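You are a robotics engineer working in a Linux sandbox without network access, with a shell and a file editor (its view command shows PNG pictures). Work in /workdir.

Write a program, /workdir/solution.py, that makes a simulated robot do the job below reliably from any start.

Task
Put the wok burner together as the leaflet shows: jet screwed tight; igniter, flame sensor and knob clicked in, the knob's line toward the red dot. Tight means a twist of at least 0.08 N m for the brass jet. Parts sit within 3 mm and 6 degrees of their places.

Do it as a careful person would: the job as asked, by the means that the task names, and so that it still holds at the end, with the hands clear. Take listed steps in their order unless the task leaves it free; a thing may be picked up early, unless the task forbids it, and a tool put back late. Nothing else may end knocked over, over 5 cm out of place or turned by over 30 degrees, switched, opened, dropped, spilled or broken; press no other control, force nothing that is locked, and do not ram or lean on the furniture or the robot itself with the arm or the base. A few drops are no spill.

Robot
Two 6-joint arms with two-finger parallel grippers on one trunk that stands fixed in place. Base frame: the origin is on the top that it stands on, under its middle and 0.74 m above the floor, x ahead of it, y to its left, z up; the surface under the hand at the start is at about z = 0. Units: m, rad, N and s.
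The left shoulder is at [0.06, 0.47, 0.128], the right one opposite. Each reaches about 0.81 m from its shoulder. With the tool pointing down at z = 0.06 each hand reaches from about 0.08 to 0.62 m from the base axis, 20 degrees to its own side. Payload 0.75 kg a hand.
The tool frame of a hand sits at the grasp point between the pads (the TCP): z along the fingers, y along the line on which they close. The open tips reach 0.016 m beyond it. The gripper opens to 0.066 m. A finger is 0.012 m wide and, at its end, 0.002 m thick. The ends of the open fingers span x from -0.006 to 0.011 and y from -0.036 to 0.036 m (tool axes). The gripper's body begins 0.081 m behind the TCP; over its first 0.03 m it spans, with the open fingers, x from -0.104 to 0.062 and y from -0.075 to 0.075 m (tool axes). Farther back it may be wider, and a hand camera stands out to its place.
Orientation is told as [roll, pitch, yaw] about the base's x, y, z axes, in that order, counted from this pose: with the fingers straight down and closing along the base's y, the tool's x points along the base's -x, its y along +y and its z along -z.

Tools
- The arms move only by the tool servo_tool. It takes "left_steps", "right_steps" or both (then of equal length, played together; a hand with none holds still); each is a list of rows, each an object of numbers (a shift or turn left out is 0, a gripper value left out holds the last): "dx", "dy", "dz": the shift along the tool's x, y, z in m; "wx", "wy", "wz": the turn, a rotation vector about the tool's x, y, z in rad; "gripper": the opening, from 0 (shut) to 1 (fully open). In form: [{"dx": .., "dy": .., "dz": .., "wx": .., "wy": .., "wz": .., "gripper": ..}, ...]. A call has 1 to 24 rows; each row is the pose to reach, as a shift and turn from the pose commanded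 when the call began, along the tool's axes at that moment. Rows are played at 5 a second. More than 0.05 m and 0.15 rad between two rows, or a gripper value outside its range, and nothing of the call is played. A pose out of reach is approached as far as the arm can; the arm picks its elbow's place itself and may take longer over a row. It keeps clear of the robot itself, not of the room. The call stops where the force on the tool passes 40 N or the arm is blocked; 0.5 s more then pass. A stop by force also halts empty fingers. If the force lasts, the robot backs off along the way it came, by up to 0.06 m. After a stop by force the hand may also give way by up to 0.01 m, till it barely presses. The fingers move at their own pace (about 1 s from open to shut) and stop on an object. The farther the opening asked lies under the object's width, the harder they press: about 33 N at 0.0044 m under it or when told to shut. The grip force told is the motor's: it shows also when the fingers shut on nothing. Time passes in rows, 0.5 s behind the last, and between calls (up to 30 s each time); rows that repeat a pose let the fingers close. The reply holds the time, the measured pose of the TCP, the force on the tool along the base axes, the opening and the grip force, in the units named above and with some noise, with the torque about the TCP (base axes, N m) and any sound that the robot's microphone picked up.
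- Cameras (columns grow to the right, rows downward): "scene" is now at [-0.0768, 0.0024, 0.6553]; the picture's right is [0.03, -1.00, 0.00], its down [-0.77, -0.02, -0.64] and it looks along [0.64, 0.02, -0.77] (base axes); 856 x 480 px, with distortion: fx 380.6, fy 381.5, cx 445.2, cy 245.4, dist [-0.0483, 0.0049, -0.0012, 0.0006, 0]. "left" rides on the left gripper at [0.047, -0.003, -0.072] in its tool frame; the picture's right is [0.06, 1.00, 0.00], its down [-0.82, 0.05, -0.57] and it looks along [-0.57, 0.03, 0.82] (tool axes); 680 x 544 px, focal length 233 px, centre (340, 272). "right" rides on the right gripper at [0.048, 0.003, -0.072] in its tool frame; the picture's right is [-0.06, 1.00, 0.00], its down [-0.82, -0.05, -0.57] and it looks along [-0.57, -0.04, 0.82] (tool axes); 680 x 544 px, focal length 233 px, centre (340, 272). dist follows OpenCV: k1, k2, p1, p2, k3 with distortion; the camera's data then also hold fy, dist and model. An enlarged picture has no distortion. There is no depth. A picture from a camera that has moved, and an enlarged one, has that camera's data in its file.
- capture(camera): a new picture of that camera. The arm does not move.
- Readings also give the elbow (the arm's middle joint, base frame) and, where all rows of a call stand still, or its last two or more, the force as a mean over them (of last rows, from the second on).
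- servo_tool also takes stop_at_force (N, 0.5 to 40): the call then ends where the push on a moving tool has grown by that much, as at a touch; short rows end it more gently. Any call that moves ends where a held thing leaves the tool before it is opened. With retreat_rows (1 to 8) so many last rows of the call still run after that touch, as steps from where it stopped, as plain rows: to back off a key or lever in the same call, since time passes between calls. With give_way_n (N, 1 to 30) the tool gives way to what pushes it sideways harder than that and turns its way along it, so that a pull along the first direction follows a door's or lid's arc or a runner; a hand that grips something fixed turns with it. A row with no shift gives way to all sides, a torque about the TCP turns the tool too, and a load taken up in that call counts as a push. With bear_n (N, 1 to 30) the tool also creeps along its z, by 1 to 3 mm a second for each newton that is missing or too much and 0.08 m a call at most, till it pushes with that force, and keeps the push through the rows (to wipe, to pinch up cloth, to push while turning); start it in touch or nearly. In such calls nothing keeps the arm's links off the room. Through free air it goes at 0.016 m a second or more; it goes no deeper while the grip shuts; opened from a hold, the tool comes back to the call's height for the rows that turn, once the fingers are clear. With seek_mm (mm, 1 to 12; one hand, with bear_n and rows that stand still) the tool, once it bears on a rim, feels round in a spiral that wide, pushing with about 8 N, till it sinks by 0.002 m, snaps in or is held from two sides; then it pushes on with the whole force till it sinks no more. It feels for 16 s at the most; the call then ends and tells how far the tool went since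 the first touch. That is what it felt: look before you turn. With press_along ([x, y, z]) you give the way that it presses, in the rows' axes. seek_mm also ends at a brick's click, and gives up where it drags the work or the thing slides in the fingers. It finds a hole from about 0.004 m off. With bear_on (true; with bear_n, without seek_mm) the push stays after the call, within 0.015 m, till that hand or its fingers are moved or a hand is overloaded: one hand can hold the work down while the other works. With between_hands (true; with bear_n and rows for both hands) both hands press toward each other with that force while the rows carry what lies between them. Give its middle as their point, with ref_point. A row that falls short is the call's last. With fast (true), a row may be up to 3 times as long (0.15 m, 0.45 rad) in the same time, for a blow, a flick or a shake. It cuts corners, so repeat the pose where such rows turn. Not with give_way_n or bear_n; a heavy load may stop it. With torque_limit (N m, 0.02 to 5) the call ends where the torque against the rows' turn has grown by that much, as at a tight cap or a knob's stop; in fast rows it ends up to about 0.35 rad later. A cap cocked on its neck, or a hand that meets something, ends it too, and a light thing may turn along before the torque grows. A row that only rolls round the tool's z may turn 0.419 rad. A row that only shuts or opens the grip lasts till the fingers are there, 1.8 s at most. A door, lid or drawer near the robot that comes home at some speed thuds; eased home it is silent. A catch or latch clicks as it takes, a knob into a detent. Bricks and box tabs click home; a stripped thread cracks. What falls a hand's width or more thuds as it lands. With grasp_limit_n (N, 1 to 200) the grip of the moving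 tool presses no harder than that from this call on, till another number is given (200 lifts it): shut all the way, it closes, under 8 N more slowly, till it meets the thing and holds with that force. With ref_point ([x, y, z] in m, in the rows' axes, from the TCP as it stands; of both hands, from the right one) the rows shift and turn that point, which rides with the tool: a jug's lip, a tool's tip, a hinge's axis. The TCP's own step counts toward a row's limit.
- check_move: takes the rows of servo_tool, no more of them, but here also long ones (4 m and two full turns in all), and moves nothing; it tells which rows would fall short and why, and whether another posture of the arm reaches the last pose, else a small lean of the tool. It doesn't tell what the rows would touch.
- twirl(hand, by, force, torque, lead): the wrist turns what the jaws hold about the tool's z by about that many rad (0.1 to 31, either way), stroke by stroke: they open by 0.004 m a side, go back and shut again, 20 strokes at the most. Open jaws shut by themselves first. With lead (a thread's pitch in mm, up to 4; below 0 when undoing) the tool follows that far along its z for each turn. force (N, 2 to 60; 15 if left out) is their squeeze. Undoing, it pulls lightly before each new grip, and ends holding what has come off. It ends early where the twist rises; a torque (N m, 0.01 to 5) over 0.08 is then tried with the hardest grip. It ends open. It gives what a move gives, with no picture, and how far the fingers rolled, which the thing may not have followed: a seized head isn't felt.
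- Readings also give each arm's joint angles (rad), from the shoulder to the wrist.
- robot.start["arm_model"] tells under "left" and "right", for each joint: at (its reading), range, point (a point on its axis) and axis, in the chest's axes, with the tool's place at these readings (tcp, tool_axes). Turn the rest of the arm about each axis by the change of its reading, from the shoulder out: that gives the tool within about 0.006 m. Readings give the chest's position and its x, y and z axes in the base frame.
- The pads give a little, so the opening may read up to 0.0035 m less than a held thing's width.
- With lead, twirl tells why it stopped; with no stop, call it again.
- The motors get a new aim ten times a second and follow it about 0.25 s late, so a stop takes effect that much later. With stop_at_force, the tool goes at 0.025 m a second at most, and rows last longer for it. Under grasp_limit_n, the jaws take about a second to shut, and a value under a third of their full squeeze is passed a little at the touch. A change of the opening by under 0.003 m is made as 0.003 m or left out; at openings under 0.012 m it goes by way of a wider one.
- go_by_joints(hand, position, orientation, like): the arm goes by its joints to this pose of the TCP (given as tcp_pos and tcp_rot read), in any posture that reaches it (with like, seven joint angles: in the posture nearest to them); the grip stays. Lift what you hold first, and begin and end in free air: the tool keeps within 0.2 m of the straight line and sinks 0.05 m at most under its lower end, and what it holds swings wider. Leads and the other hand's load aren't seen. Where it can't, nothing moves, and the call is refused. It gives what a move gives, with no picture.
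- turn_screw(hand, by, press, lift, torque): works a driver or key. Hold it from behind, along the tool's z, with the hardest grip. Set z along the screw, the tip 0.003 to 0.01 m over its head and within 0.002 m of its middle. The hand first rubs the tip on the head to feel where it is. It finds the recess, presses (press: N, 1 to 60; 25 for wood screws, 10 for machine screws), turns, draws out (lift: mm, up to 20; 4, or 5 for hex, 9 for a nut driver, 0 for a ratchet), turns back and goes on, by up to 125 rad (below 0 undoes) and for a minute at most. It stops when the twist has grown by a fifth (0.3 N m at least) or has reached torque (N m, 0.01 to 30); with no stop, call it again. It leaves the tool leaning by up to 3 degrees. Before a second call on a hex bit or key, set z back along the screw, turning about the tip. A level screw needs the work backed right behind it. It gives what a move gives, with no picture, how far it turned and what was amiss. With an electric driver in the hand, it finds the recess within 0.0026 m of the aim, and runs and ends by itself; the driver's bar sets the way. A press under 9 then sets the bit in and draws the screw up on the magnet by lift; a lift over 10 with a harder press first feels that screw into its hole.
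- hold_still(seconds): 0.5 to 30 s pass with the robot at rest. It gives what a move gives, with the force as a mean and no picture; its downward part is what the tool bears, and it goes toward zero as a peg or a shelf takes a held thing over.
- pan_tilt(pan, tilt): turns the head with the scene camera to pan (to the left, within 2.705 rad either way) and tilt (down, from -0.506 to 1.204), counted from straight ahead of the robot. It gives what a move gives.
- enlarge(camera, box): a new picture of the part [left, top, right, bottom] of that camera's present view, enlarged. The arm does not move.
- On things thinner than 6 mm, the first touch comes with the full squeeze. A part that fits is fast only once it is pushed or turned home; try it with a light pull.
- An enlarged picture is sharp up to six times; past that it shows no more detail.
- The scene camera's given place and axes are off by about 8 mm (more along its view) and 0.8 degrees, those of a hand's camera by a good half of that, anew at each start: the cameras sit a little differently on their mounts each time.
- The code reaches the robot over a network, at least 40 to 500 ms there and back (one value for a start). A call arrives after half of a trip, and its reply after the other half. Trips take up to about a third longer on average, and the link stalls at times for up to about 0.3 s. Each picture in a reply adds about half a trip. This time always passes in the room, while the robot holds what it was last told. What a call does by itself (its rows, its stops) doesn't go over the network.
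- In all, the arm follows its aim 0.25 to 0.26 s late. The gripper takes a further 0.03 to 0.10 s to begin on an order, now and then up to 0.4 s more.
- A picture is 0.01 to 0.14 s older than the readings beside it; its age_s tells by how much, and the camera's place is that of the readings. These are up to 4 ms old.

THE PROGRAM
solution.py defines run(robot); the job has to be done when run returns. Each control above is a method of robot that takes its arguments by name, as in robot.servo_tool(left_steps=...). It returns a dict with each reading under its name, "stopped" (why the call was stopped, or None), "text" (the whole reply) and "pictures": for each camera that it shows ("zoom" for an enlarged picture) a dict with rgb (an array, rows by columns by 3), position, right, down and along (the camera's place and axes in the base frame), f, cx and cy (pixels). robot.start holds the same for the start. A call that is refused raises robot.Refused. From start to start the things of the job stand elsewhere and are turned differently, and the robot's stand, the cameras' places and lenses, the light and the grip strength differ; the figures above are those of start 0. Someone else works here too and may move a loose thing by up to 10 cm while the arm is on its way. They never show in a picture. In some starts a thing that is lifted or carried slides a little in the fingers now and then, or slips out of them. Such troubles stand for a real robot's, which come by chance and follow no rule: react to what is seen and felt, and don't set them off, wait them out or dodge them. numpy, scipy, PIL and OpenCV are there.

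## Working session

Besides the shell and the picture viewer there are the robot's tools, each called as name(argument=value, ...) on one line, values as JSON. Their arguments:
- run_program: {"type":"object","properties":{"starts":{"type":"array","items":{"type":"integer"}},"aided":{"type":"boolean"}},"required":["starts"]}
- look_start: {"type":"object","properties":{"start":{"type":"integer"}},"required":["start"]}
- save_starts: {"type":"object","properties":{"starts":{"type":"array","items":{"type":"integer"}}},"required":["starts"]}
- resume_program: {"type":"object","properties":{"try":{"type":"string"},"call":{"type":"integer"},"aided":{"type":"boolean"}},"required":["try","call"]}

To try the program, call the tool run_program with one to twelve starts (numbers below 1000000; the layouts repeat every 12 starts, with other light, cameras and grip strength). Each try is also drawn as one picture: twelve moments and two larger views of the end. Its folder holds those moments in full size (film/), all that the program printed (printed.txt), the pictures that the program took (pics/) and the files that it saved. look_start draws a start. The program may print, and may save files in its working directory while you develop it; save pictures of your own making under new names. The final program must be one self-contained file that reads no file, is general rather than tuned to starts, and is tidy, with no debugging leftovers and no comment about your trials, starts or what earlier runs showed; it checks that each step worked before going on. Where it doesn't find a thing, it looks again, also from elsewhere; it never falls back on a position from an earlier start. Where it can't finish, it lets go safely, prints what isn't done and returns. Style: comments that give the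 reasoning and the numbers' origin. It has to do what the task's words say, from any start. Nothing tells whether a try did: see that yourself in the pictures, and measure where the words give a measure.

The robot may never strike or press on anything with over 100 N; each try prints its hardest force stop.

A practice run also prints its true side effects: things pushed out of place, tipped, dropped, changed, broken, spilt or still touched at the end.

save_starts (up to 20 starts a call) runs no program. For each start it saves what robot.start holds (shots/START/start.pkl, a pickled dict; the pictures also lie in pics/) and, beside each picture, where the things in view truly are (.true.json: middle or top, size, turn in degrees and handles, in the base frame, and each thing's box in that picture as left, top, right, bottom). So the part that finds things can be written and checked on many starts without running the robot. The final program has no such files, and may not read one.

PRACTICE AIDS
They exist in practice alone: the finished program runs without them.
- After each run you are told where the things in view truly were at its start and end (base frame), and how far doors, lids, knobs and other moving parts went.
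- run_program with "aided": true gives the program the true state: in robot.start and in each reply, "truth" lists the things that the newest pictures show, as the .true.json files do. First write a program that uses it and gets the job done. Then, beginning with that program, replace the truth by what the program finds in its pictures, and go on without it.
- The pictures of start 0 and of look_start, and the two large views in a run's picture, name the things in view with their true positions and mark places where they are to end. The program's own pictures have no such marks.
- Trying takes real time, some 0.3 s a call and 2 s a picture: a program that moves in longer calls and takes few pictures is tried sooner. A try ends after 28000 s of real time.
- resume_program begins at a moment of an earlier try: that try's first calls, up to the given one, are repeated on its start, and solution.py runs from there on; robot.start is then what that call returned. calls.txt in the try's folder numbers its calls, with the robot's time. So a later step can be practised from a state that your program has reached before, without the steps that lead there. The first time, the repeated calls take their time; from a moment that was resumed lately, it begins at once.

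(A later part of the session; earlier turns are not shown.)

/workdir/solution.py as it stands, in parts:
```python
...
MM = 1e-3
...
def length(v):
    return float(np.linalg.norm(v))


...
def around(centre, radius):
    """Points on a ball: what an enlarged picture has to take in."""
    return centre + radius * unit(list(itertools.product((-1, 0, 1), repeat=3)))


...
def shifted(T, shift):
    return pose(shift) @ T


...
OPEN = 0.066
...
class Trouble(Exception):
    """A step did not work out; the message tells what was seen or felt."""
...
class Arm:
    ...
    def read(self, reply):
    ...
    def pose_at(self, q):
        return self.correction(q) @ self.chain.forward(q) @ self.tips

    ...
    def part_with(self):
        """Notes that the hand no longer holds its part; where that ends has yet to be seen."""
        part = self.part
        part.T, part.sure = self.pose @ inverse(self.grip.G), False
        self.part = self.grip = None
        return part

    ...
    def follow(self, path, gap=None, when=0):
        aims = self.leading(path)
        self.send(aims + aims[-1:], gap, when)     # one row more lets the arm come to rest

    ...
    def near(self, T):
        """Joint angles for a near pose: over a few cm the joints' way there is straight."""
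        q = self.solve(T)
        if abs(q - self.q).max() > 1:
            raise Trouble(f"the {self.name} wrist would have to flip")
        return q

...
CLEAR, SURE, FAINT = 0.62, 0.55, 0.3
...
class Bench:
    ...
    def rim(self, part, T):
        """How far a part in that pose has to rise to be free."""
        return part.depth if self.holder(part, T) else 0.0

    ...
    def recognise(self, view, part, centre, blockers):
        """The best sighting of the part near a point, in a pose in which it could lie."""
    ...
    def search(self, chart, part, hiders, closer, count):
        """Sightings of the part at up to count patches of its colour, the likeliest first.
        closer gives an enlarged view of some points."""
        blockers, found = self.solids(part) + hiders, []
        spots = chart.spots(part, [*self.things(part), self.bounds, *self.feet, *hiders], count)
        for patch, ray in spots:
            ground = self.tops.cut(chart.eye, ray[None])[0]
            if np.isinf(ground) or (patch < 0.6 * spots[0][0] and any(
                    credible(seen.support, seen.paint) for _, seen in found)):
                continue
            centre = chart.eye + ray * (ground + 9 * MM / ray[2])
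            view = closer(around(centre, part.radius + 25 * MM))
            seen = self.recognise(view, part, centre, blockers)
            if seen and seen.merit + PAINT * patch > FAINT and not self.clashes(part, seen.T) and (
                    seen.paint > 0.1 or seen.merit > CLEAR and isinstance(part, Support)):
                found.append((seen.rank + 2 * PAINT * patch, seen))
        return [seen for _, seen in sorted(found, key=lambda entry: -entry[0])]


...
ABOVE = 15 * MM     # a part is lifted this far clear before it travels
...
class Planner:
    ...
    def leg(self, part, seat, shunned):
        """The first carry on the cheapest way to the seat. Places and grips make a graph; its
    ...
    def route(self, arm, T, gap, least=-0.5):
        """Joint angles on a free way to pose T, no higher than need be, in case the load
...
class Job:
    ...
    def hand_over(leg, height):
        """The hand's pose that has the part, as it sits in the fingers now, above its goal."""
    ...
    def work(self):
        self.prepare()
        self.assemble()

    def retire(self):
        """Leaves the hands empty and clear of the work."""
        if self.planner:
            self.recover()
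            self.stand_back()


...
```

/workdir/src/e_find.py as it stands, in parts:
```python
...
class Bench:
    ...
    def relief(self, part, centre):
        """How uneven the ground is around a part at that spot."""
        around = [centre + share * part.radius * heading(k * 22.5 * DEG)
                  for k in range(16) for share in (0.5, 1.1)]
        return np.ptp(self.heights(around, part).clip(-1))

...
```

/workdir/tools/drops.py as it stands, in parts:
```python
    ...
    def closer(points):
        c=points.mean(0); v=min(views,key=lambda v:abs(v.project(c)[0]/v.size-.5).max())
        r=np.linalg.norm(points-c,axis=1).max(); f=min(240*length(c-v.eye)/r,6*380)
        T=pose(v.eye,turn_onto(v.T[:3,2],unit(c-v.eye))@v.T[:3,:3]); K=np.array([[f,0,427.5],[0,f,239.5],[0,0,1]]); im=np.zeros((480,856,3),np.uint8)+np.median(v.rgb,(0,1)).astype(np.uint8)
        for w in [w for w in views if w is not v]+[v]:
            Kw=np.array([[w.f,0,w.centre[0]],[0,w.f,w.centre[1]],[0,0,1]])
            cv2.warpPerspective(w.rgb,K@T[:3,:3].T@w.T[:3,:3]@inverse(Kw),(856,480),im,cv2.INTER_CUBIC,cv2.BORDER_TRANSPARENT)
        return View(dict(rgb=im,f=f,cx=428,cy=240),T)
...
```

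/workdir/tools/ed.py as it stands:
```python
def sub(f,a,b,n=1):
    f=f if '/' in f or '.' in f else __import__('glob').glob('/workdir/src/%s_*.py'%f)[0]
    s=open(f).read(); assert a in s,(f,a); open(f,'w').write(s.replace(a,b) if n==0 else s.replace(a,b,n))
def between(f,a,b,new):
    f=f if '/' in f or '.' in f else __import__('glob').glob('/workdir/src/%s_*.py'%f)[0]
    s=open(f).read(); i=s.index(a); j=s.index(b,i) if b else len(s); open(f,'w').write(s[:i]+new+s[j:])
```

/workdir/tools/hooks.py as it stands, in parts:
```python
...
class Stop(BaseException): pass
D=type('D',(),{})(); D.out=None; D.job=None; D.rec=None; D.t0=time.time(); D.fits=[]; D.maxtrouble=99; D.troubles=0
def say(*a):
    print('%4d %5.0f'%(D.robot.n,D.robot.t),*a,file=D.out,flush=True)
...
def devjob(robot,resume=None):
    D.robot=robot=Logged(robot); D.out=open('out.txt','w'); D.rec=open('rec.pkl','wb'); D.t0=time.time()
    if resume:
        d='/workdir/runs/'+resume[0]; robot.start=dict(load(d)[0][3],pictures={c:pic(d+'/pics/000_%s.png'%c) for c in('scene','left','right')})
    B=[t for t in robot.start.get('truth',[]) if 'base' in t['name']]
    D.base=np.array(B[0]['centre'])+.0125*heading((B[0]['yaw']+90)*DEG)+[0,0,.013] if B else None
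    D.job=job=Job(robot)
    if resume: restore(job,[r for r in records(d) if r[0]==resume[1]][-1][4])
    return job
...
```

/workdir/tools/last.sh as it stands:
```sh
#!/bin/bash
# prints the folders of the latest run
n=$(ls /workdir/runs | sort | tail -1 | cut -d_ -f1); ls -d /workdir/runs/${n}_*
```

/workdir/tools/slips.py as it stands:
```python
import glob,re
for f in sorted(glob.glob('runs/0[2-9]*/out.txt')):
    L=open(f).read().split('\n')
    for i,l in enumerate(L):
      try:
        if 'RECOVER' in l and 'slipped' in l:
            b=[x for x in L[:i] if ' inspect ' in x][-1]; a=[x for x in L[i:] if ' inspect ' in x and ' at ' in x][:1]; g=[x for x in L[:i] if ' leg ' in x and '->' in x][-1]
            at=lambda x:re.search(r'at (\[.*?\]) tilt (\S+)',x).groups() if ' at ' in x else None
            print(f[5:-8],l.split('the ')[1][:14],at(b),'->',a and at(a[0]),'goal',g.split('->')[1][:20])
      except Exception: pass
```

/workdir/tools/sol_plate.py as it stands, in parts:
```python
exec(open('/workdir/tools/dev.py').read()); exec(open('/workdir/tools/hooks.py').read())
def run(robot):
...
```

```bash
cd /workdir && sed -i "s/; g=\[x for x in L\[:i\].*//; s/,'goal',g.split('->')\[1\]\[:20\]//" tools/slips.py && python tools/slips.py
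```

```text
024_start137 flame ring has ('[ 48.7 410.1 -44.8]', '0.2') -> []
024_start138 flame ring has ('[142.8 376.2 -45.2]', '0.1') -> ('[141.7 374.7 -45.2]', '0.1')
024_start138 flame ring has ('[141.8 374.6 -44.9]', '0.1') -> ('[139.1 372.8 -44.5]', '0.2')
024_start138 flame ring has ('[138.8 373.  -44.5]', '0.2') -> ('[140.3 374.8 -44.8]', '0.1')
024_start138 flame ring has ('[140.4 374.7 -44.9]', '0.1') -> ('[141.8 374.7 -44.5]', '0.2')
024_start138 flame ring has ('[141.9 374.9 -44.6]', '0.2') -> []
024_start140 flame ring has ('[157.9 389.7 -46.6]', '10.6') -> []
027_start154 pan support ha ('[ 104.4 -187.2  -48.6]', '3.8') -> ('[ 108.5 -189.7  -44.9]', '0.6')
028_start157 pan support ha ('[ 111.4 -370.1  -45.9]', '1.6') -> ('[ 109.2 -369.   -45. ]', '6.5')
028_start157 pan support ha ('[ 110.1 -190.6  -44.8]', '3.4') -> ('[ 109.1 -190.7  -38.6]', '16.6')
028_start160 bezel has slip ('[ -36.8 -373.2  -37. ]', '0.3') -> ('[ -20.4 -351.   -39.1]', '15.3')
028_start161 flame ring has ('[ 48.7 409.2 -44.9]', '0.1') -> ('[ 49.1 393.5 -45. ]', '0.2')
028_start163 pan support ha ('[ 107.2 -251.5  -45.7]', '5.9') -> ('[ 111.5 -248.   -45.6]', '3.5')
028_start165 cover ring has ('[-143.4  422.9  -44.9]', '0.3') -> ('[-142.1  435.   -46.3]', '15.2')
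030_start172 flame ring has ('[153.5 393.5 -46.9]', '10.4') -> ('[148.9 394.3 -47.2]', '9.8')
030_start173 pan support ha ('[-76.4 -75.1  -2.5]', '0.2') -> ('[-101.5  -27.8    6.7]', '90.8')
030_start178 centre disc ha ('[  -6.4 -285.8  -44.8]', '0.0') -> ('[  -1.  -284.6  -44.6]', '1.7')
030_start178 pan support ha ('[-76.4 -78.2  -1.5]', '5.0') -> ('[-61.1 -52.1   0.7]', '4.1')
030_start180 pan support ha ('[ 108.6 -191.   -45.8]', '2.8') -> ('[ 113.7 -189.4  -41.7]', '77.9')
032_start182 burner head ha ('[ 56.5 214.6 -44.9]', '0.2') -> ('[ 57.3 213.1 -45.2]', '0.1')
032_start183 flame ring has ('[ 47.  367.7 -44.7]', '0.0') -> ('[ 47.2 351.6 -45.1]', '0.2')
032_start183 pan support ha ('[  -0.3 -208.8  -39.9]', '89.5') -> ('[   2.8 -209.9  -39.8]', '89.4')
032_start183 bezel has slip ('[-112.2   -2.     5.9]', '9.5') -> ('[-117.1    0.6    2.9]', '9.4')
032_start184 pan support ha ('[-202.3   60.   -52.1]', '89.7') -> ('[-201.9   62.4  -52.1]', '89.9')
032_start184 pan support ha ('[-202.3   62.6  -52. ]', '89.9') -> ('[-196.8   61.9  -46.9]', '92.3')
032_start185 mixing tube ha ('[-152.3  187.3  -44.7]', '0.0') -> ('[-146.3  181.7  -45.3]', '0.1')
032_start185 cover ring has ('[-160.5  332.5  -44.8]', '0.2') -> ('[-159.9  332.1  -44.9]', '0.4')
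032_start185 pan support ha ('[-75.5 -76.1  -1. ]', '0.8') -> ('[-74.5 -73.8  -1. ]', '5.1')
035_start184 pan support ha ('[  91.5 -174.3  -40.2]', '46.1') -> ('[  92.2 -194.7  -26.6]', '65.7')
039_start192 centre disc ha ('[ -47.3 -283.9  -45. ]', '0.9') -> ('[ -48.7 -286.2  -44.5]', '1.0')
039_start194 mixing tube ha ('[-100.8  218.7  -45.3]', '0.1') -> ('[-37.7  95.4   0.2]', '0.3')
039_start194 burner head ha ('[ 57.1 215.5 -45.1]', '0.0') -> ('[ 62.4 215.6 -44.9]', '0.0')
039_start202 flame ring has ('[ 99.1 385.9 -45.1]', '0.1') -> ('[ 95.  357.2 -45. ]', '0.1')
```

```bash
cd /workdir && python - <<'E'
exec(open('tools/ed.py').read())
sub('e','''            centre = chart.eye + ray * (ground + 9 * MM / ray[2])
            view = closer(around(centre, part.radius + 25 * MM))
            seen = self.recognise(view, part, centre, blockers)
''','''            low, *raised = (chart.eye + ray * (ground + z * MM / ray[2]) for z in (9, 28, 47))
            view = closer(around(low, part.radius + 25 * MM))
            seen = self.recognise(view, part, low, blockers)
            # Propped on the base's edge or on the burner, its middle is higher and nearer.
            for centre in raised * (not isinstance(part, Support)):
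                if not (seen and seen.merit > CLEAR) and (
                        self.relief(part, centre) > (centre - low)[2] - 6 * MM):
                    both = filter(None, [seen, self.recognise(view, part, centre, blockers)])
                    seen = max(both, key=lambda sighting: sighting.rank, default=None)
''')
E
python tools/t_206.py
cat > tools/sol_drop.py <<'E'
exec(open('/workdir/tools/dev.py').read()); exec(open('/workdir/tools/hooks.py').read())
DROP=['tube','head','ring','crown','disc']; UPTO=9
def run(robot):
    job=devjob(robot); D.maxtrouble=50; rng=np.random.default_rng(int(abs(D.robot.start['pictures']['scene']['rgb'].astype(int).sum())))
    put=Job.put; dropped=collections.Counter(); D.limit=3000
    def dropping(self,part,leg):
        n=dropped[part]; dropped[part]+=1
        if (not DROP or any(w in part.name for w in DROP)) and n==0:
            arm=leg.arm; path=list(self.planner.route(arm,self.hand_over(leg,self.bench.rim(part,leg.goal.T)+ABOVE),arm.gap)); far=rng.uniform(30,190)*MM
            k=next((i for i,q in enumerate(path) if length((arm.pose_at(q)-arm.pose)[:2,3])>far),len(path)-2); k=max(k,1)
            arm.follow(path[:k]); arm.part_with(); g=arm.gap
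            arm.follow([arm.q,arm.near(shifted(arm.pose,3*MM*Z))],min(g+8*MM,OPEN),0)
            raise Trouble('DROPPED slipped the '+part.name)
        return put(self,part,leg)
    Job.put=dropping; inst=Job.install
    def install(self,part):
        if self.bench.parts.index(part)>=UPTO: raise Stop()
        inst(self,part)
    Job.install=install
    try: job.work()
    except (Stop,Lost) as e: say('END',e)
    D.maxtrouble=999; job.retire()
E
cp tools/sol_drop.py solution.py; cat tools/sum.sh
```

```text
/workdir/runs/045_start206/pics/762_zoom.png
   0     0 find_burner [0.37 0.1  0.05] 0.70/2147 0.70/2147 (0.5s) 
   0     0 survey centre disc?  0.77/314 0.78/143 0.77/314 0.78/143 0.77/314 0.51/303 (12.4s) 
(array([0.43, 0.26, 0.04]), 29.28482515788002, True)
   0     0 leg burner head left lean 22 -> [ 0.  0. 19.] lean 8 room [12. 12.]  (0.7s) 
#!/bin/bash
for d in ${@:-$(/workdir/tools/last.sh)}; do echo "$(basename $d): done $(grep -c DONE $d/out.txt), calls/t $(tail -1 $d/out.txt | cut -c1-10) $(grep '====' $d/out.txt | tail -1 | sed 's/.*======== //' | cut -c1-36)"; grep -h "RECOVER\|UNSEATED\| put .*!!\|survey [a-z]" $d/out.txt | sed 's/<run_path>.//; s/ [01]\.[0-9]*\/[0-9]*//g; s/; the commanded pose.*//' | cut -c1-${W:-170}; done
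```

run_program(starts=[2423,1216,1200,1201,1202,1203,1205,1207,1209,2447], aided=true)

```text
start 2423: the program ran to its end; ended at 1342 s after 1013 calls; force stops 0; side effects: none; picture: runs/048_start2423/film.png
truly, at the start (base frame, m): grey mixing tube middle [0.268, 0.142, 0.015], turned -45.0 degrees; grey burner head middle [0.389, 0.184, 0.014], turned -165.0 degrees; large brass flame ring middle [0.417, 0.337, 0.009], turned 180.0 degrees; black cover ring middle [0.265, 0.359, 0.008], turned 96.0 degrees; small brass crown middle [0.326, -0.237, 0.011], turned -86.0 degrees; black centre disc middle [0.561, -0.435, -0.001], turned 59.0 degrees; black pan support arm middle [0.455, -0.218, 0.041], turned 4.0 degrees; black pan support arm middle [0.459, -0.278, 0.041], turned 4.0 degrees; black pan support arm middle [0.463, -0.338, 0.041], turned 4.0 degrees; black pan support arm middle [0.467, -0.398, 0.041], turned 4.0 degrees; green bezel middle [0.343, -0.411, 0.013], turned -86.0 degrees; brass jet middle [0.205, -0.309, 0.011], turned 73.0 degrees; white igniter middle [0.212, -0.233, 0.008], turned -43.0 degrees; copper flame sensor middle [0.154, -0.372, -0.004], turned -178.0 degrees; black control knob middle [0.232, -0.47, 0.013], turned -76.0 degrees; steel burner base middle [0.346, -0.035, 0.034], turned -86.0 degrees
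truly, at the end (base frame, m): grey mixing tube middle [0.359, -0.035, 0.06], turned 57.0 degrees; grey burner head middle [0.359, -0.035, 0.078], turned 154.0 degrees; large brass flame ring middle [0.359, -0.035, 0.086], turned -104.0 degrees; black cover ring middle [0.359, -0.034, 0.092], turned 114.0 degrees; small brass crown middle [0.359, -0.035, 0.088], turned 178.0 degrees; black centre disc middle [0.701, -0.322, -0.003], turned 50.0 degrees; black pan support arm middle [0.455, -0.218, 0.041], turned 4.0 degrees; black pan support arm middle [0.459, -0.278, 0.041], turned 4.0 degrees; black pan support arm middle [0.463, -0.338, 0.041], turned 4.0 degrees; black pan support arm middle [0.467, -0.398, 0.041], turned 4.0 degrees; green bezel middle [0.343, -0.411, 0.013], turned -86.0 degrees; white igniter middle [0.354, 0.035, 0.07], turned -67.0 degrees; copper flame sensor middle [0.363, -0.103, 0.07], turned -87.0 degrees; black control knob middle [0.232, -0.47, 0.013], turned -76.0 degrees
DROPPED slipped the mixing tube; trying again
DROPPED slipped the burner head; trying again
DROPPED slipped the flame ring; trying again
DROPPED slipped the cover ring; trying again
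DROPPED slipped the crown; trying again
DROPPED slipped the centre disc; trying again
the centre disc is not where it was seen; looking on
the centre disc is nowhere to be seen; coming back to it
the centre disc is nowhere to be seen; coming back to it
the centre disc is nowhere to be seen; coming back to it

start 1216: the program ran to its end; ended at 969 s after 779 calls; force stops 0; side effects: ring crown was dropped, not set down; ring flame was dropped, not set down; ring tube was dropped, not set down; picture: runs/048_start1216/film.png
truly, at the start (base frame, m): grey mixing tube middle [0.252, 0.313, 0.016], turned 97.0 degrees; grey burner head middle [0.473, 0.225, 0.015], turned -97.0 degrees; large brass flame ring middle [0.59, 0.39, 0.008], turned 46.0 degrees; black cover ring middle [0.355, 0.432, 0.009], turned -103.0 degrees; small brass crown middle [0.3, -0.42, 0.007], turned 40.0 degrees; black centre disc middle [0.309, -0.259, 0.01], turned -97.0 degrees; black pan support arm middle [0.449, -0.18, 0.042], turned -7.0 degrees; black pan support arm middle [0.442, -0.24, 0.042], turned -7.0 degrees; black pan support arm middle [0.435, -0.299, 0.042], turned -7.0 degrees; black pan support arm middle [0.428, -0.359, 0.042], turned -7.0 degrees; green bezel middle [0.303, -0.349, 0.014], turned -97.0 degrees; brass jet middle [0.264, -0.214, 0.012], turned -154.0 degrees; white igniter middle [0.208, -0.139, 0.009], turned -3.0 degrees; copper flame sensor middle [0.186, -0.249, 0.009], turned 55.0 degrees; black control knob middle [0.139, -0.349, 0.002], turned 35.0 degrees; steel burner base middle [0.377, 0.02, 0.035], turned -97.0 degrees
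truly, at the end (base frame, m): grey mixing tube middle [0.39, 0.018, 0.061], turned 110.0 degrees; grey burner head middle [0.39, 0.017, 0.079], turned 143.0 degrees; large brass flame ring middle [0.39, 0.018, 0.087], turned 66.0 degrees; black cover ring middle [0.391, 0.018, 0.093], turned -116.0 degrees; small brass crown middle [0.39, 0.018, 0.089], turned 19.0 degrees; black centre disc middle [0.391, 0.019, 0.105], turned -171.0 degrees; black pan support arm middle [0.449, -0.18, 0.042], turned -7.0 degrees; black pan support arm middle [0.442, -0.24, 0.042], turned -7.0 degrees; black pan support arm middle [0.435, -0.299, 0.042], turned -7.0 degrees; black pan support arm middle [0.428, -0.359, 0.042], turned -7.0 degrees; green bezel middle [0.303, -0.349, 0.014], turned -97.0 degrees; brass jet middle [0.39, 0.018, 0.061], turned 165.0 degrees; white igniter middle [0.398, 0.087, 0.071], turned -95.0 degrees; copper flame sensor middle [0.382, -0.051, 0.071], turned -93.0 degrees; black control knob middle [0.139, -0.349, 0.002], turned 35.0 degrees
DROPPED slipped the mixing tube; trying again
DROPPED slipped the burner head; trying again
DROPPED slipped the flame ring; trying again
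DROPPED slipped the cover ring; trying again
DROPPED slipped the crown; trying again
DROPPED slipped the centre disc; trying again
no hand can bring the centre disc to its place; trying again

start 1200: the program ran to its end; ended at 1170 s after 850 calls; force stops 0; side effects: none; picture: runs/048_start1200/film.png
truly, at the start (base frame, m): grey mixing tube middle [0.274, 0.262, 0.016], turned -40.0 degrees; grey burner head middle [0.428, 0.256, 0.015], turned -93.0 degrees; large brass flame ring middle [0.423, 0.433, 0.01], turned 141.0 degrees; black cover ring middle [0.249, 0.425, 0.009], turned 109.0 degrees; small brass crown middle [0.303, -0.154, 0.012], turned -93.0 degrees; black centre disc middle [0.299, -0.239, 0.01], turned -93.0 degrees; black pan support arm middle [0.433, -0.15, 0.042], turned -3.0 degrees; black pan support arm middle [0.431, -0.21, 0.042], turned -3.0 degrees; black pan support arm middle [0.428, -0.27, 0.042], turned -3.0 degrees; black pan support arm middle [0.425, -0.33, 0.042], turned -3.0 degrees; green bezel middle [0.3, -0.329, 0.014], turned -93.0 degrees; brass jet middle [0.201, -0.178, 0.012], turned -89.0 degrees; white igniter middle [0.247, -0.155, 0.009], turned -96.0 degrees; copper flame sensor middle [0.18, -0.39, 0.001], turned -96.0 degrees; black control knob middle [0.135, -0.27, 0.002], turned 133.0 degrees; steel burner base middle [0.347, 0.044, 0.035], turned -93.0 degrees
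truly, at the end (base frame, m): grey mixing tube middle [0.36, 0.044, 0.061], turned 1.0 degrees; grey burner head middle [0.36, 0.044, 0.079], turned 147.0 degrees; large brass flame ring middle [0.36, 0.044, 0.087], turned 140.0 degrees; black cover ring middle [0.36, 0.044, 0.093], turned 118.0 degrees; small brass crown middle [0.36, 0.044, 0.089], turned 94.0 degrees; black centre disc middle [0.36, 0.044, 0.105], turned -153.0 degrees; black pan support arm middle [0.433, -0.15, 0.042], turned -3.0 degrees; black pan support arm middle [0.431, -0.21, 0.042], turned -3.0 degrees; black pan support arm middle [0.428, -0.27, 0.042], turned -3.0 degrees; black pan support arm middle [0.425, -0.33, 0.042], turned -3.0 degrees; green bezel middle [0.3, -0.329, 0.014], turned -93.0 degrees; brass jet middle [0.36, 0.044, 0.061], turned -137.0 degrees; white igniter middle [0.363, 0.113, 0.071], turned -83.0 degrees; copper flame sensor middle [0.357, -0.025, 0.071], turned 62.0 degrees; black control knob middle [0.135, -0.27, 0.002], turned 133.0 degrees
DROPPED slipped the mixing tube; trying again
DROPPED slipped the burner head; trying again
DROPPED slipped the flame ring; trying again
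DROPPED slipped the cover ring; trying again
DROPPED slipped the crown; trying again
DROPPED slipped the centre disc; trying again

start 1201: the program ran to its end; ended at 858 s after 811 calls; force stops 0; side effects: none; picture: runs/048_start1201/film.png
truly, at the start (base frame, m): grey mixing tube middle [0.161, 0.212, 0.013], turned 65.0 degrees; grey burner head middle [0.421, 0.197, 0.017], turned -88.0 degrees; large brass flame ring middle [0.371, 0.375, 0.012], turned 107.0 degrees; black cover ring middle [0.222, 0.336, 0.011], turned 82.0 degrees; small brass crown middle [0.334, -0.199, 0.014], turned 172.0 degrees; black centre disc middle [0.371, -0.3, 0.012], turned 41.0 degrees; black pan support arm middle [0.462, -0.207, 0.044], turned 2.0 degrees; black pan support arm middle [0.464, -0.267, 0.044], turned 2.0 degrees; black pan support arm middle [0.466, -0.327, 0.044], turned 2.0 degrees; black pan support arm middle [0.469, -0.387, 0.044], turned 2.0 degrees; green bezel middle [0.344, -0.397, 0.016], turned -88.0 degrees; brass jet middle [0.164, -0.091, 0.002], turned -74.0 degrees; white igniter middle [0.327, -0.443, 0.011], turned 12.0 degrees; copper flame sensor middle [0.18, -0.323, -0.001], turned 136.0 degrees; black control knob middle [0.268, -0.467, 0.011], turned 96.0 degrees; steel burner base middle [0.359, -0.021, 0.037], turned -88.0 degrees
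truly, at the end (base frame, m): grey mixing tube middle [0.372, -0.02, 0.063], turned 158.0 degrees; grey burner head middle [0.372, -0.02, 0.081], turned 32.0 degrees; large brass flame ring middle [0.372, -0.02, 0.089], turned -114.0 degrees; black cover ring middle [0.372, -0.02, 0.095], turned 31.0 degrees; small brass crown middle [0.372, -0.02, 0.091], turned 34.0 degrees; black centre disc middle [0.372, -0.02, 0.101], turned -57.0 degrees; black pan support arm middle [0.462, -0.207, 0.044], turned 2.0 degrees; black pan support arm middle [0.464, -0.267, 0.044], turned 2.0 degrees; black pan support arm middle [0.467, -0.327, 0.044], turned 2.0 degrees; black pan support arm middle [0.469, -0.387, 0.044], turned 2.0 degrees; green bezel middle [0.344, -0.397, 0.016], turned -88.0 degrees; brass jet middle [0.371, -0.02, 0.063], turned 152.0 degrees; white igniter middle [0.369, 0.049, 0.073], turned -50.0 degrees; copper flame sensor middle [0.374, -0.089, 0.073], turned -101.0 degrees; black control knob middle [0.268, -0.468, 0.011], turned 96.0 degrees
DROPPED slipped the mixing tube; trying again
DROPPED slipped the burner head; trying again
DROPPED slipped the flame ring; trying again
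DROPPED slipped the cover ring; trying again
the cover ring is not where it was seen; trying again
DROPPED slipped the crown; trying again
DROPPED slipped the centre disc; trying again

start 1202: the program ran to its end; ended at 1108 s after 973 calls; force stops 0; side effects: none; picture: runs/048_start1202/film.png
truly, at the start (base frame, m): grey mixing tube middle [0.267, 0.302, 0.018], turned 159.0 degrees; grey burner head middle [0.425, 0.302, 0.016], turned -89.0 degrees; large brass flame ring middle [0.489, 0.467, 0.011], turned -153.0 degrees; black cover ring middle [0.266, 0.454, 0.011], turned -52.0 degrees; small brass crown middle [0.329, -0.115, 0.014], turned -89.0 degrees; black centre disc middle [0.348, -0.189, 0.011], turned -51.0 degrees; black pan support arm middle [0.459, -0.102, 0.044], turned 1.0 degrees; black pan support arm middle [0.46, -0.162, 0.044], turned 1.0 degrees; black pan support arm middle [0.462, -0.222, 0.044], turned 1.0 degrees; black pan support arm middle [0.463, -0.282, 0.044], turned 1.0 degrees; green bezel middle [0.338, -0.29, 0.015], turned -89.0 degrees; brass jet middle [0.155, -0.137, 0.001], turned 17.0 degrees; white igniter middle [0.17, -0.135, -0.001], turned 0.0 degrees; copper flame sensor middle [0.175, -0.347, -0.001], turned 48.0 degrees; black control knob middle [0.206, -0.276, 0.016], turned 116.0 degrees; steel burner base middle [0.36, 0.086, 0.037], turned -89.0 degrees
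truly, at the end (base frame, m): grey mixing tube middle [0.372, 0.086, 0.063], turned -156.0 degrees; grey burner head middle [0.372, 0.086, 0.08], turned -89.0 degrees; large brass flame ring middle [0.372, 0.086, 0.088], turned -57.0 degrees; black cover ring middle [0.372, 0.086, 0.095], turned -77.0 degrees; small brass crown middle [0.373, 0.086, 0.091], turned 160.0 degrees; black centre disc middle [0.373, 0.087, 0.106], turned -19.0 degrees; black pan support arm middle [0.459, -0.102, 0.044], turned 1.0 degrees; black pan support arm middle [0.46, -0.162, 0.044], turned 1.0 degrees; black pan support arm middle [0.462, -0.222, 0.044], turned 1.0 degrees; black pan support arm middle [0.463, -0.282, 0.044], turned 1.0 degrees; green bezel middle [0.338, -0.29, 0.015], turned -89.0 degrees; white igniter middle [0.371, 0.155, 0.072], turned -106.0 degrees; copper flame sensor middle [0.374, 0.017, 0.072], turned -96.0 degrees; black control knob middle [0.206, -0.275, 0.016], turned 116.0 degrees
DROPPED slipped the mixing tube; trying again
DROPPED slipped the burner head; trying again
DROPPED slipped the flame ring; trying again
DROPPED slipped the cover ring; trying again
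DROPPED slipped the crown; trying again
DROPPED slipped the centre disc; trying again
no hand can bring the centre disc to its place; trying again
no hand can bring the centre disc to its place; trying again
no hand can bring the centre disc to its place; trying again
no hand can bring the centre disc to its place; trying again
no hand can bring the centre disc to its place; trying again

start 1203: the program ran to its end; ended at 886 s after 807 calls; force stops 0; side effects: none; picture: runs/048_start1203/film.png
truly, at the start (base frame, m): grey mixing tube middle [0.125, 0.181, 0.012], turned -59.0 degrees; grey burner head middle [0.389, 0.187, 0.023], turned -161.0 degrees; large brass flame ring middle [0.373, 0.344, 0.018], turned -2.0 degrees; black cover ring middle [0.171, 0.301, 0.017], turned 17.0 degrees; small brass crown middle [0.52, -0.441, 0.02], turned 125.0 degrees; black centre disc middle [0.374, -0.334, 0.018], turned -151.0 degrees; black pan support arm middle [0.457, -0.207, 0.05], turned 5.0 degrees; black pan support arm middle [0.462, -0.267, 0.05], turned 5.0 degrees; black pan support arm middle [0.467, -0.327, 0.05], turned 5.0 degrees; black pan support arm middle [0.472, -0.387, 0.05], turned 5.0 degrees; green bezel middle [0.348, -0.403, 0.022], turned -85.0 degrees; brass jet middle [0.161, -0.27, 0.008], turned -174.0 degrees; white igniter middle [0.2, -0.22, 0.017], turned -46.0 degrees; copper flame sensor middle [0.304, -0.418, 0.018], turned -177.0 degrees; black control knob middle [0.273, -0.328, 0.022], turned -160.0 degrees; steel burner base middle [0.345, -0.026, 0.043], turned -85.0 degrees
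truly, at the end (base frame, m): grey mixing tube middle [0.357, -0.026, 0.069], turned 169.0 degrees; grey burner head middle [0.357, -0.027, 0.087], turned 155.0 degrees; large brass flame ring middle [0.357, -0.026, 0.095], turned 79.0 degrees; black cover ring middle [0.358, -0.026, 0.101], turned 143.0 degrees; small brass crown middle [0.697, -0.262, 0.008], turned 106.0 degrees; black centre disc middle [0.374, -0.334, 0.018], turned -151.0 degrees; black pan support arm middle [0.457, -0.207, 0.05], turned 5.0 degrees; black pan support arm middle [0.462, -0.267, 0.05], turned 5.0 degrees; black pan support arm middle [0.467, -0.327, 0.05], turned 5.0 degrees; black pan support arm middle [0.472, -0.387, 0.05], turned 5.0 degrees; green bezel middle [0.348, -0.403, 0.022], turned -85.0 degrees; white igniter middle [0.351, 0.043, 0.079], turned -61.0 degrees; copper flame sensor middle [0.363, -0.094, 0.079], turned -25.0 degrees; black control knob middle [0.273, -0.328, 0.022], turned -160.0 degrees
the flame sensor is not where it was seen; trying again
DROPPED slipped the mixing tube; trying again
DROPPED slipped the burner head; trying again
DROPPED slipped the flame ring; trying again
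DROPPED slipped the cover ring; trying again
DROPPED slipped the crown; trying again
the crown is not where it was seen; looking on
the crown is nowhere to be seen; coming back to it
the crown is nowhere to be seen; coming back to it
the crown is nowhere to be seen; coming back to it

start 1205: the program ran to its end; ended at 1031 s after 857 calls; force stops 0; side effects: ring button was dropped, not set down; ring flame was dropped, not set down; ring crown was dropped, not set down; picture: runs/048_start1205/film.png
truly, at the start (base frame, m): grey mixing tube middle [0.237, 0.244, 0.016], turned 160.0 degrees; grey burner head middle [0.507, 0.25, 0.014], turned -84.0 degrees; large brass flame ring middle [0.456, 0.452, 0.009], turned -3.0 degrees; black cover ring middle [0.244, 0.378, 0.009], turned -12.0 degrees; small brass crown middle [0.336, -0.152, 0.012], turned -92.0 degrees; black centre disc middle [0.346, -0.259, 0.009], turned 132.0 degrees; black pan support arm middle [0.466, -0.148, 0.042], turned -2.0 degrees; black pan support arm middle [0.463, -0.208, 0.042], turned -2.0 degrees; black pan support arm middle [0.461, -0.268, 0.042], turned -2.0 degrees; black pan support arm middle [0.458, -0.328, 0.042], turned -2.0 degrees; green bezel middle [0.333, -0.327, 0.013], turned -92.0 degrees; brass jet middle [0.188, -0.072, -0.001], turned 153.0 degrees; white igniter middle [0.166, -0.148, -0.003], turned 30.0 degrees; copper flame sensor middle [0.184, -0.387, -0.003], turned -14.0 degrees; black control knob middle [0.144, -0.329, 0.002], turned 5.0 degrees; steel burner base middle [0.378, 0.046, 0.035], turned -92.0 degrees
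truly, at the end (base frame, m): grey mixing tube middle [0.391, 0.046, 0.061], turned 112.0 degrees; grey burner head middle [0.392, 0.046, 0.078], turned 146.0 degrees; large brass flame ring middle [0.392, 0.046, 0.086], turned -10.0 degrees; black cover ring middle [0.392, 0.045, 0.093], turned 14.0 degrees; small brass crown middle [0.391, 0.046, 0.089], turned -118.0 degrees; black centre disc middle [0.391, 0.046, 0.098], turned 150.0 degrees; black pan support arm middle [0.466, -0.148, 0.042], turned -2.0 degrees; black pan support arm middle [0.463, -0.208, 0.042], turned -2.0 degrees; black pan support arm middle [0.461, -0.268, 0.042], turned -2.0 degrees; black pan support arm middle [0.458, -0.328, 0.042], turned -2.0 degrees; green bezel middle [0.333, -0.327, 0.013], turned -92.0 degrees; brass jet middle [0.391, 0.045, 0.06], turned -166.0 degrees; white igniter middle [0.394, 0.114, 0.07], turned -89.0 degrees; copper flame sensor middle [0.388, -0.024, 0.07], turned -104.0 degrees; black control knob middle [0.144, -0.329, 0.002], turned 5.0 degrees
DROPPED slipped the mixing tube; trying again
DROPPED slipped the burner head; trying again
DROPPED slipped the flame ring; trying again
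DROPPED slipped the cover ring; trying again
DROPPED slipped the crown; trying again
DROPPED slipped the centre disc; trying again

start 1207: the program ran to its end; ended at 860 s after 747 calls; force stops 0; side effects: none; picture: runs/048_start1207/film.png
truly, at the start (base frame, m): grey mixing tube middle [0.174, 0.269, 0.005], turned -121.0 degrees; grey burner head middle [0.447, 0.259, 0.016], turned -96.0 degrees; large brass flame ring middle [0.475, 0.446, 0.011], turned 164.0 degrees; black cover ring middle [0.298, 0.418, 0.01], turned 139.0 degrees; small brass crown middle [0.352, -0.369, 0.013], turned 149.0 degrees; black centre disc middle [0.295, -0.168, 0.011], turned -172.0 degrees; black pan support arm middle [0.432, -0.147, 0.043], turned -6.0 degrees; black pan support arm middle [0.426, -0.206, 0.043], turned -6.0 degrees; black pan support arm middle [0.42, -0.266, 0.043], turned -6.0 degrees; black pan support arm middle [0.414, -0.326, 0.043], turned -6.0 degrees; green bezel middle [0.289, -0.319, 0.015], turned -96.0 degrees; brass jet middle [0.148, -0.121, 0.001], turned 115.0 degrees; white igniter middle [0.272, -0.229, 0.01], turned 5.0 degrees; copper flame sensor middle [0.174, -0.278, 0.01], turned 139.0 degrees; black control knob middle [0.134, -0.221, 0.003], turned 69.0 degrees; steel burner base middle [0.355, 0.052, 0.036], turned -96.0 degrees
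truly, at the end (base frame, m): grey mixing tube middle [0.368, 0.05, 0.062], turned -26.0 degrees; grey burner head middle [0.368, 0.05, 0.08], turned 143.0 degrees; large brass flame ring middle [0.368, 0.05, 0.088], turned 141.0 degrees; black cover ring middle [0.368, 0.05, 0.094], turned 132.0 degrees; small brass crown middle [0.368, 0.05, 0.09], turned 113.0 degrees; black centre disc middle [0.367, 0.05, 0.099], turned -94.0 degrees; black pan support arm middle [0.432, -0.147, 0.043], turned -6.0 degrees; black pan support arm middle [0.426, -0.206, 0.043], turned -6.0 degrees; black pan support arm middle [0.42, -0.266, 0.043], turned -6.0 degrees; black pan support arm middle [0.414, -0.326, 0.043], turned -6.0 degrees; green bezel middle [0.289, -0.319, 0.015], turned -96.0 degrees; brass jet middle [0.368, 0.051, 0.062], turned 37.0 degrees; white igniter middle [0.375, 0.119, 0.072], turned -149.0 degrees; copper flame sensor middle [0.361, -0.018, 0.072], turned -59.0 degrees; black control knob middle [0.134, -0.221, 0.003], turned 69.0 degrees
DROPPED slipped the mixing tube; trying again
DROPPED slipped the burner head; trying again
DROPPED slipped the flame ring; trying again
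DROPPED slipped the cover ring; trying again
the crown has slipped out of the right hand; trying again
DROPPED slipped the centre disc; trying again
the centre disc has slipped out of the right hand; trying again

start 1209: the program ran to its end; ended at 898 s after 738 calls; force stops 0; side effects: none; picture: runs/048_start1209/film.png
truly, at the start (base frame, m): grey mixing tube middle [0.245, 0.158, 0.02], turned -122.0 degrees; grey burner head middle [0.441, 0.2, 0.019], turned -86.0 degrees; large brass flame ring middle [0.512, 0.383, 0.013], turned -59.0 degrees; black cover ring middle [0.225, 0.392, 0.013], turned 140.0 degrees; small brass crown middle [0.597, -0.366, 0.011], turned -174.0 degrees; black centre disc middle [0.413, -0.281, 0.014], turned 68.0 degrees; black pan support arm middle [0.495, -0.203, 0.046], turned 4.0 degrees; black pan support arm middle [0.499, -0.262, 0.046], turned 4.0 degrees; black pan support arm middle [0.504, -0.322, 0.046], turned 4.0 degrees; black pan support arm middle [0.508, -0.382, 0.046], turned 4.0 degrees; green bezel middle [0.384, -0.396, 0.017], turned -86.0 degrees; brass jet middle [0.238, -0.226, 0.015], turned 97.0 degrees; white igniter middle [0.185, -0.2, 0.001], turned 27.0 degrees; copper flame sensor middle [0.2, -0.401, 0.001], turned -142.0 degrees; black control knob middle [0.278, -0.457, 0.018], turned -72.0 degrees; steel burner base middle [0.386, -0.02, 0.039], turned -86.0 degrees
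truly, at the end (base frame, m): grey mixing tube middle [0.399, -0.019, 0.065], turned -96.0 degrees; grey burner head middle [0.399, -0.02, 0.083], turned 154.0 degrees; large brass flame ring middle [0.399, -0.019, 0.09], turned -136.0 degrees; black cover ring middle [0.399, -0.019, 0.097], turned -175.0 degrees; small brass crown middle [0.399, -0.019, 0.093], turned -79.0 degrees; black centre disc middle [0.399, -0.019, 0.102], turned -93.0 degrees; black pan support arm middle [0.495, -0.199, 0.046], turned 4.0 degrees; black pan support arm middle [0.499, -0.262, 0.046], turned 4.0 degrees; black pan support arm middle [0.504, -0.322, 0.046], turned 4.0 degrees; black pan support arm middle [0.508, -0.382, 0.046], turned 4.0 degrees; green bezel middle [0.384, -0.396, 0.017], turned -86.0 degrees; white igniter middle [0.394, 0.05, 0.075], turned -94.0 degrees; copper flame sensor middle [0.404, -0.088, 0.075], turned -67.0 degrees; black control knob middle [0.278, -0.457, 0.018], turned -72.0 degrees
the flame sensor is not where it was seen; trying again
DROPPED slipped the mixing tube; trying again
DROPPED slipped the burner head; trying again
DROPPED slipped the flame ring; trying again
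DROPPED slipped the cover ring; trying again
DROPPED slipped the crown; trying again
DROPPED slipped the centre disc; trying again

start 2447: the program ran to its end; ended at 984 s after 720 calls; force stops 0; side effects: none; picture: runs/048_start2447/film.png
truly, at the start (base frame, m): grey mixing tube middle [0.268, 0.142, 0.016], turned -45.0 degrees; grey burner head middle [0.389, 0.184, 0.015], turned -165.0 degrees; large brass flame ring middle [0.417, 0.337, 0.01], turned 180.0 degrees; black cover ring middle [0.265, 0.359, 0.009], turned 96.0 degrees; small brass crown middle [0.326, -0.237, 0.012], turned -86.0 degrees; black centre disc middle [0.561, -0.435, 0.001], turned 59.0 degrees; black pan support arm middle [0.455, -0.218, 0.042], turned 4.0 degrees; black pan support arm middle [0.459, -0.278, 0.042], turned 4.0 degrees; black pan support arm middle [0.463, -0.338, 0.042], turned 4.0 degrees; black pan support arm middle [0.467, -0.398, 0.042], turned 4.0 degrees; green bezel middle [0.343, -0.411, 0.014], turned -86.0 degrees; brass jet middle [0.205, -0.309, 0.012], turned 73.0 degrees; white igniter middle [0.212, -0.233, 0.009], turned -43.0 degrees; copper flame sensor middle [0.154, -0.372, -0.003], turned -178.0 degrees; black control knob middle [0.232, -0.47, 0.014], turned -76.0 degrees; steel burner base middle [0.346, -0.035, 0.035], turned -86.0 degrees
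truly, at the end (base frame, m): grey mixing tube middle [0.268, 0.142, 0.016], turned -45.0 degrees; grey burner head middle [0.389, 0.184, 0.015], turned -165.0 degrees; large brass flame ring middle [0.417, 0.337, 0.01], turned 180.0 degrees; black cover ring middle [0.265, 0.359, 0.009], turned 96.0 degrees; small brass crown middle [0.326, -0.237, 0.012], turned -86.0 degrees; black centre disc middle [0.561, -0.435, 0.001], turned 59.0 degrees; black pan support arm middle [0.455, -0.218, 0.042], turned 4.0 degrees; black pan support arm middle [0.459, -0.278, 0.042], turned 4.0 degrees; black pan support arm middle [0.463, -0.338, 0.042], turned 4.0 degrees; black pan support arm middle [0.467, -0.398, 0.042], turned 4.0 degrees; green bezel middle [0.343, -0.411, 0.014], turned -86.0 degrees; brass jet middle [0.358, -0.035, 0.061], turned -3.0 degrees; white igniter middle [0.212, -0.234, 0.009], turned -74.0 degrees; copper flame sensor middle [0.154, -0.372, -0.003], turned -178.0 degrees; black control knob middle [0.232, -0.47, 0.014], turned -76.0 degrees
the igniter is nowhere to be seen; coming back to it
the igniter is nowhere to be seen; coming back to it
the igniter is nowhere to be seen; coming back to it
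```

```bash
cd /workdir && cp bak/solution_045.py solution.py; W=110 tools/sum.sh | grep -v "survey\|DROPPED"; python tools/slips.py | grep ^048 | cut -c10-
```

```text
048_start1200: done 9, calls/t  850  1170 centre disc DONE wall 1488 0.66/1805
048_start1201: done 9, calls/t  811   857 centre disc DONE wall 1297 0.73/1811
 615   648 RECOVER Trouble: the cover ring is not where it was seen
048_start1202: done 9, calls/t  973  1107 centre disc DONE wall 1560 0.45/430 
 838   943 RECOVER Trouble: no hand can bring the centre disc to its place
 852   964 RECOVER Trouble: no hand can bring the centre disc to its place
 867   986 RECOVER Trouble: no hand can bring the centre disc to its place
 881  1008 RECOVER Trouble: no hand can bring the centre disc to its place
 895  1028 RECOVER Trouble: no hand can bring the centre disc to its place
048_start1203: done 7, calls/t  807   882 crown FAILED wall 1278 0.81/123 0.83
 237   288 RECOVER Trouble: the flame sensor is not where it was seen
 626   674 RECOVER Trouble: the crown is not where it was seen
048_start1205: done 9, calls/t  857  1030 centre disc DONE wall 1424 0.67/1777
048_start1207: done 9, calls/t  747   859 centre disc DONE wall 1250 0.66/1763
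 593   687 RECOVER Trouble: the crown has slipped out of the right hand
 696   801 put   (0.4s)  !!the centre disc has slipped out of the right hand
 696   801 RECOVER Trouble: the centre disc has slipped out of the right hand
048_start1209: done 9, calls/t  738   898 centre disc DONE wall 1333 0.72/1885
 242   314 RECOVER Trouble: the flame sensor is not where it was seen
048_start1216: done 9, calls/t  779   968 centre disc DONE wall 1420 0.70/1855
 727   908 RECOVER Trouble: no hand can bring the centre disc to its place
048_start2423: done 8, calls/t 1013  1316 centre disc FAILED wall 1785 0.23/25
 728   920 RECOVER Trouble: the centre disc is not where it was seen
048_start2447: done 1, calls/t  720   938 igniter FAILED wall 1636 0.34/168 0.
1200 mixing tube ('[-96.1 214.4 -45. ]', '0.1') -> ('[-26.6 101.7  -0.2]', '0.1')
1200 burner head ('[ 58.2 215.2 -44.8]', '0.1') -> ('[ 49.5 164.6 -26.9]', '26.1')
1200 flame ring ('[ 44.6 391.9 -45. ]', '0.1') -> ('[ 72.1 317.7 -45.2]', '0.2')
1200 cover ring ('[-127.2  376.   -45.2]', '0.0') -> ('[-130.   378.4  -45. ]', '0.0')
1200 crown ('[ -46.8 -200.4  -44.9]', '0.0') -> ('[  -7.  -192.5  -44.9]', '0.0')
1200 centre disc ('[ -46.6 -285.5  -44.8]', '0.0') -> ('[  47.5 -151.1  -44.9]', '0.1')
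1201 mixing tube ('[-197.4  240.8  -49.5]', '16.6') -> ('[-107.6  111.3    0.2]', '0.2')
1201 burner head ('[ 57.4 215.  -45.3]', '0.0') -> ('[ 55.6 166.5 -27.9]', '25.4')
1201 flame ring ('[ 13.8 395.  -44.9]', '0.1') -> ('[ 54.6 334.3 -44.4]', '0.3')
1201 cover ring ('[-135.1  362.4  -44.9]', '0.1') -> ('[-100.6  340.5  -45.1]', '0.3')
1201 crown ('[ -44.3 -177.4  -45.1]', '0.1') -> ('[ -1.6 -11.4  38.5]', '26.0')
1201 centre disc ('[ -10.9 -279.   -44.8]', '0.0') -> ('[   4.1 -172.8  -45. ]', '0.0')
1202 mixing tube ('[-99.7 218.  -45.1]', '0.0') -> ('[-66.3 174.7 -45.3]', '0.1')
1202 burner head ('[ 57.8 214.8 -45. ]', '0.1') -> ('[ 54.2 105.8   4.3]', '13.1')
1202 flame ring ('[125.3 377.5 -45. ]', '0.1') -> ('[115.8 275.6 -45.1]', '0.2')
1202 cover ring ('[-97.1 369.7 -45. ]', '0.1') -> ('[-16.8 305.5 -45.1]', '0.2')
1202 crown ('[ -46.8 -199.8  -44.9]', '0.0') -> ('[ -7.9 -98.4  20.8]', '89.9')
1202 centre disc ('[ -30.4 -275.   -44.8]', '0.9') -> ('[  -7.7 -230.   -31.3]', '176.4')
1203 mixing tube ('[-212.8  225.4  -56.8]', '0.3') -> ('[-160.4  158.6  -45.2]', '0.1')
1203 burner head ('[ 50.9 209.2 -44.9]', '0.1') -> ('[ 52.2 156.8 -24.6]', '28.3')
1203 flame ring ('[ 48.2 367.  -44.8]', '0.3') -> ('[ 87.2 230.8 -44.8]', '0.4')
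1203 cover ring ('[-156.8  341.7  -45. ]', '0.0') -> ('[-137.4  311.3  -45. ]', '0.3')
1203 crown ('[ 126.9 -427.5  -44.9]', '0.3') -> []
1205 mixing tube ('[-162.1  192.3  -44.9]', '0.1') -> ('[-69.6  92.   11.4]', '26.5')
1205 burner head ('[108.5 209.  -44.9]', '0.1') -> ('[ 91.9 157.9 -25.9]', '28.0')
1205 flame ring ('[ 49.1 408.4 -45.2]', '0.1') -> ('[ 85.3 284.8 -45.1]', '0.1')
1205 cover ring ('[-160.4  326.2  -44.9]', '0.1') -> ('[-67.9 253.7 -45. ]', '0.1')
1205 crown ('[ -46.6 -201.   -44.8]', '0.0') -> ('[ -26.4 -162.6  -45.2]', '0.3')
1205 centre disc ('[ -31.3 -306.2  -44.9]', '0.0') -> ('[   5.1 -200.9  -45.3]', '0.0')
1207 mixing tube ('[-214.4  197.7  -57.2]', '0.2') -> ('[-86.   64.1  11.3]', '26.5')
1207 burner head ('[ 57.7 215.2 -44.9]', '0.0') -> ('[ 55.3 162.3 -26.6]', '26.4')
1207 flame ring ('[ 67.6 404.1 -45.1]', '0.0') -> ('[ 91.8 279.2 -44.8]', '0.3')
1207 cover ring ('[-106.2  359.4  -45. ]', '0.0') -> ('[ -8.8 262.  -45. ]', '0.1')
1207 crown has slip ('[  26.5 -419.7  -44.9]', '0.1') -> ('[  26.3 -412.7  -44.9]', '0.1')
1207 centre disc ('[ -50.6 -224.9  -45.1]', '0.0') -> ('[ -60.1 -150.9  -45.1]', '0.4')
1207 centre disc ha ('[ -59.9 -150.2  -44.7]', '0.4') -> ('[   2.1 -199.9  -41.3]', '0.4')
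1209 mixing tube ('[-141.   187.6  -45.2]', '0.1') -> ('[-111.7  156.6  -45.3]', '0.2')
1209 burner head ('[ 57.8 215.7 -45. ]', '0.1') -> ('[ 60.1 154.1 -23.9]', '29.1')
1209 flame ring ('[139.7 393.9 -45.5]', '11.8') -> ('[142.5 266.5 -45.1]', '0.1')
1209 cover ring ('[-143.2  422.9  -45. ]', '0.0') -> ('[-48.1 333.5 -45. ]', '0.3')
1209 crown ('[ 170.5 -360.1  -49.5]', '20.8') -> ('[ 130.2 -219.4  -44.1]', '0.1')
1209 centre disc ('[  -3.9 -262.6  -45.2]', '0.1') -> ('[   3.2 -244.8  -45. ]', '0.3')
1216 mixing tube ('[-172.5  277.1  -44.8]', '0.1') -> ('[-51.4 195.1 -45. ]', '0.0')
1216 burner head ('[ 57.7 215.9 -44.8]', '0.1') -> ('[ 36.8 162.2 -26.3]', '26.6')
1216 flame ring ('[153.7 393.8 -47. ]', '10.5') -> ('[147.5 316.1 -45. ]', '0.2')
1216 cover ring ('[-84.  408.2 -45.1]', '0.0') -> ('[-29.8 351.1 -44.8]', '0.4')
1216 crown ('[ -36.6 -442.5  -49.8]', '20.6') -> ('[ -20.7 -425.   -45. ]', '0.3')
1216 centre disc ('[ -46.9 -284.9  -44.7]', '0.0') -> ('[ -30.3 -315.9  -45.1]', '0.2')
2423 mixing tube ('[-77.2 182.5 -45.2]', '0.1') -> ('[-32.   99.3   0.4]', '0.3')
2423 burner head ('[ 45.9 215.8 -44.8]', '0.1') -> ('[ 38.7 108.    7.7]', '24.2')
2423 flame ring ('[ 85.9 365.7 -44.9]', '0.1') -> ('[ 92.8 339.7 -45. ]', '0.0')
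2423 cover ring ('[-64.  399.4 -44.9]', '0.1') -> ('[ -9.3 342.8 -44.7]', '0.6')
2423 crown ('[ -47.5 -200.2  -45.1]', '0.2') -> ('[ -20.2 -167.5  -45.2]', '0.0')
2423 centre disc ('[ 172.6 -414.8  -53.5]', '12.0') -> []
```

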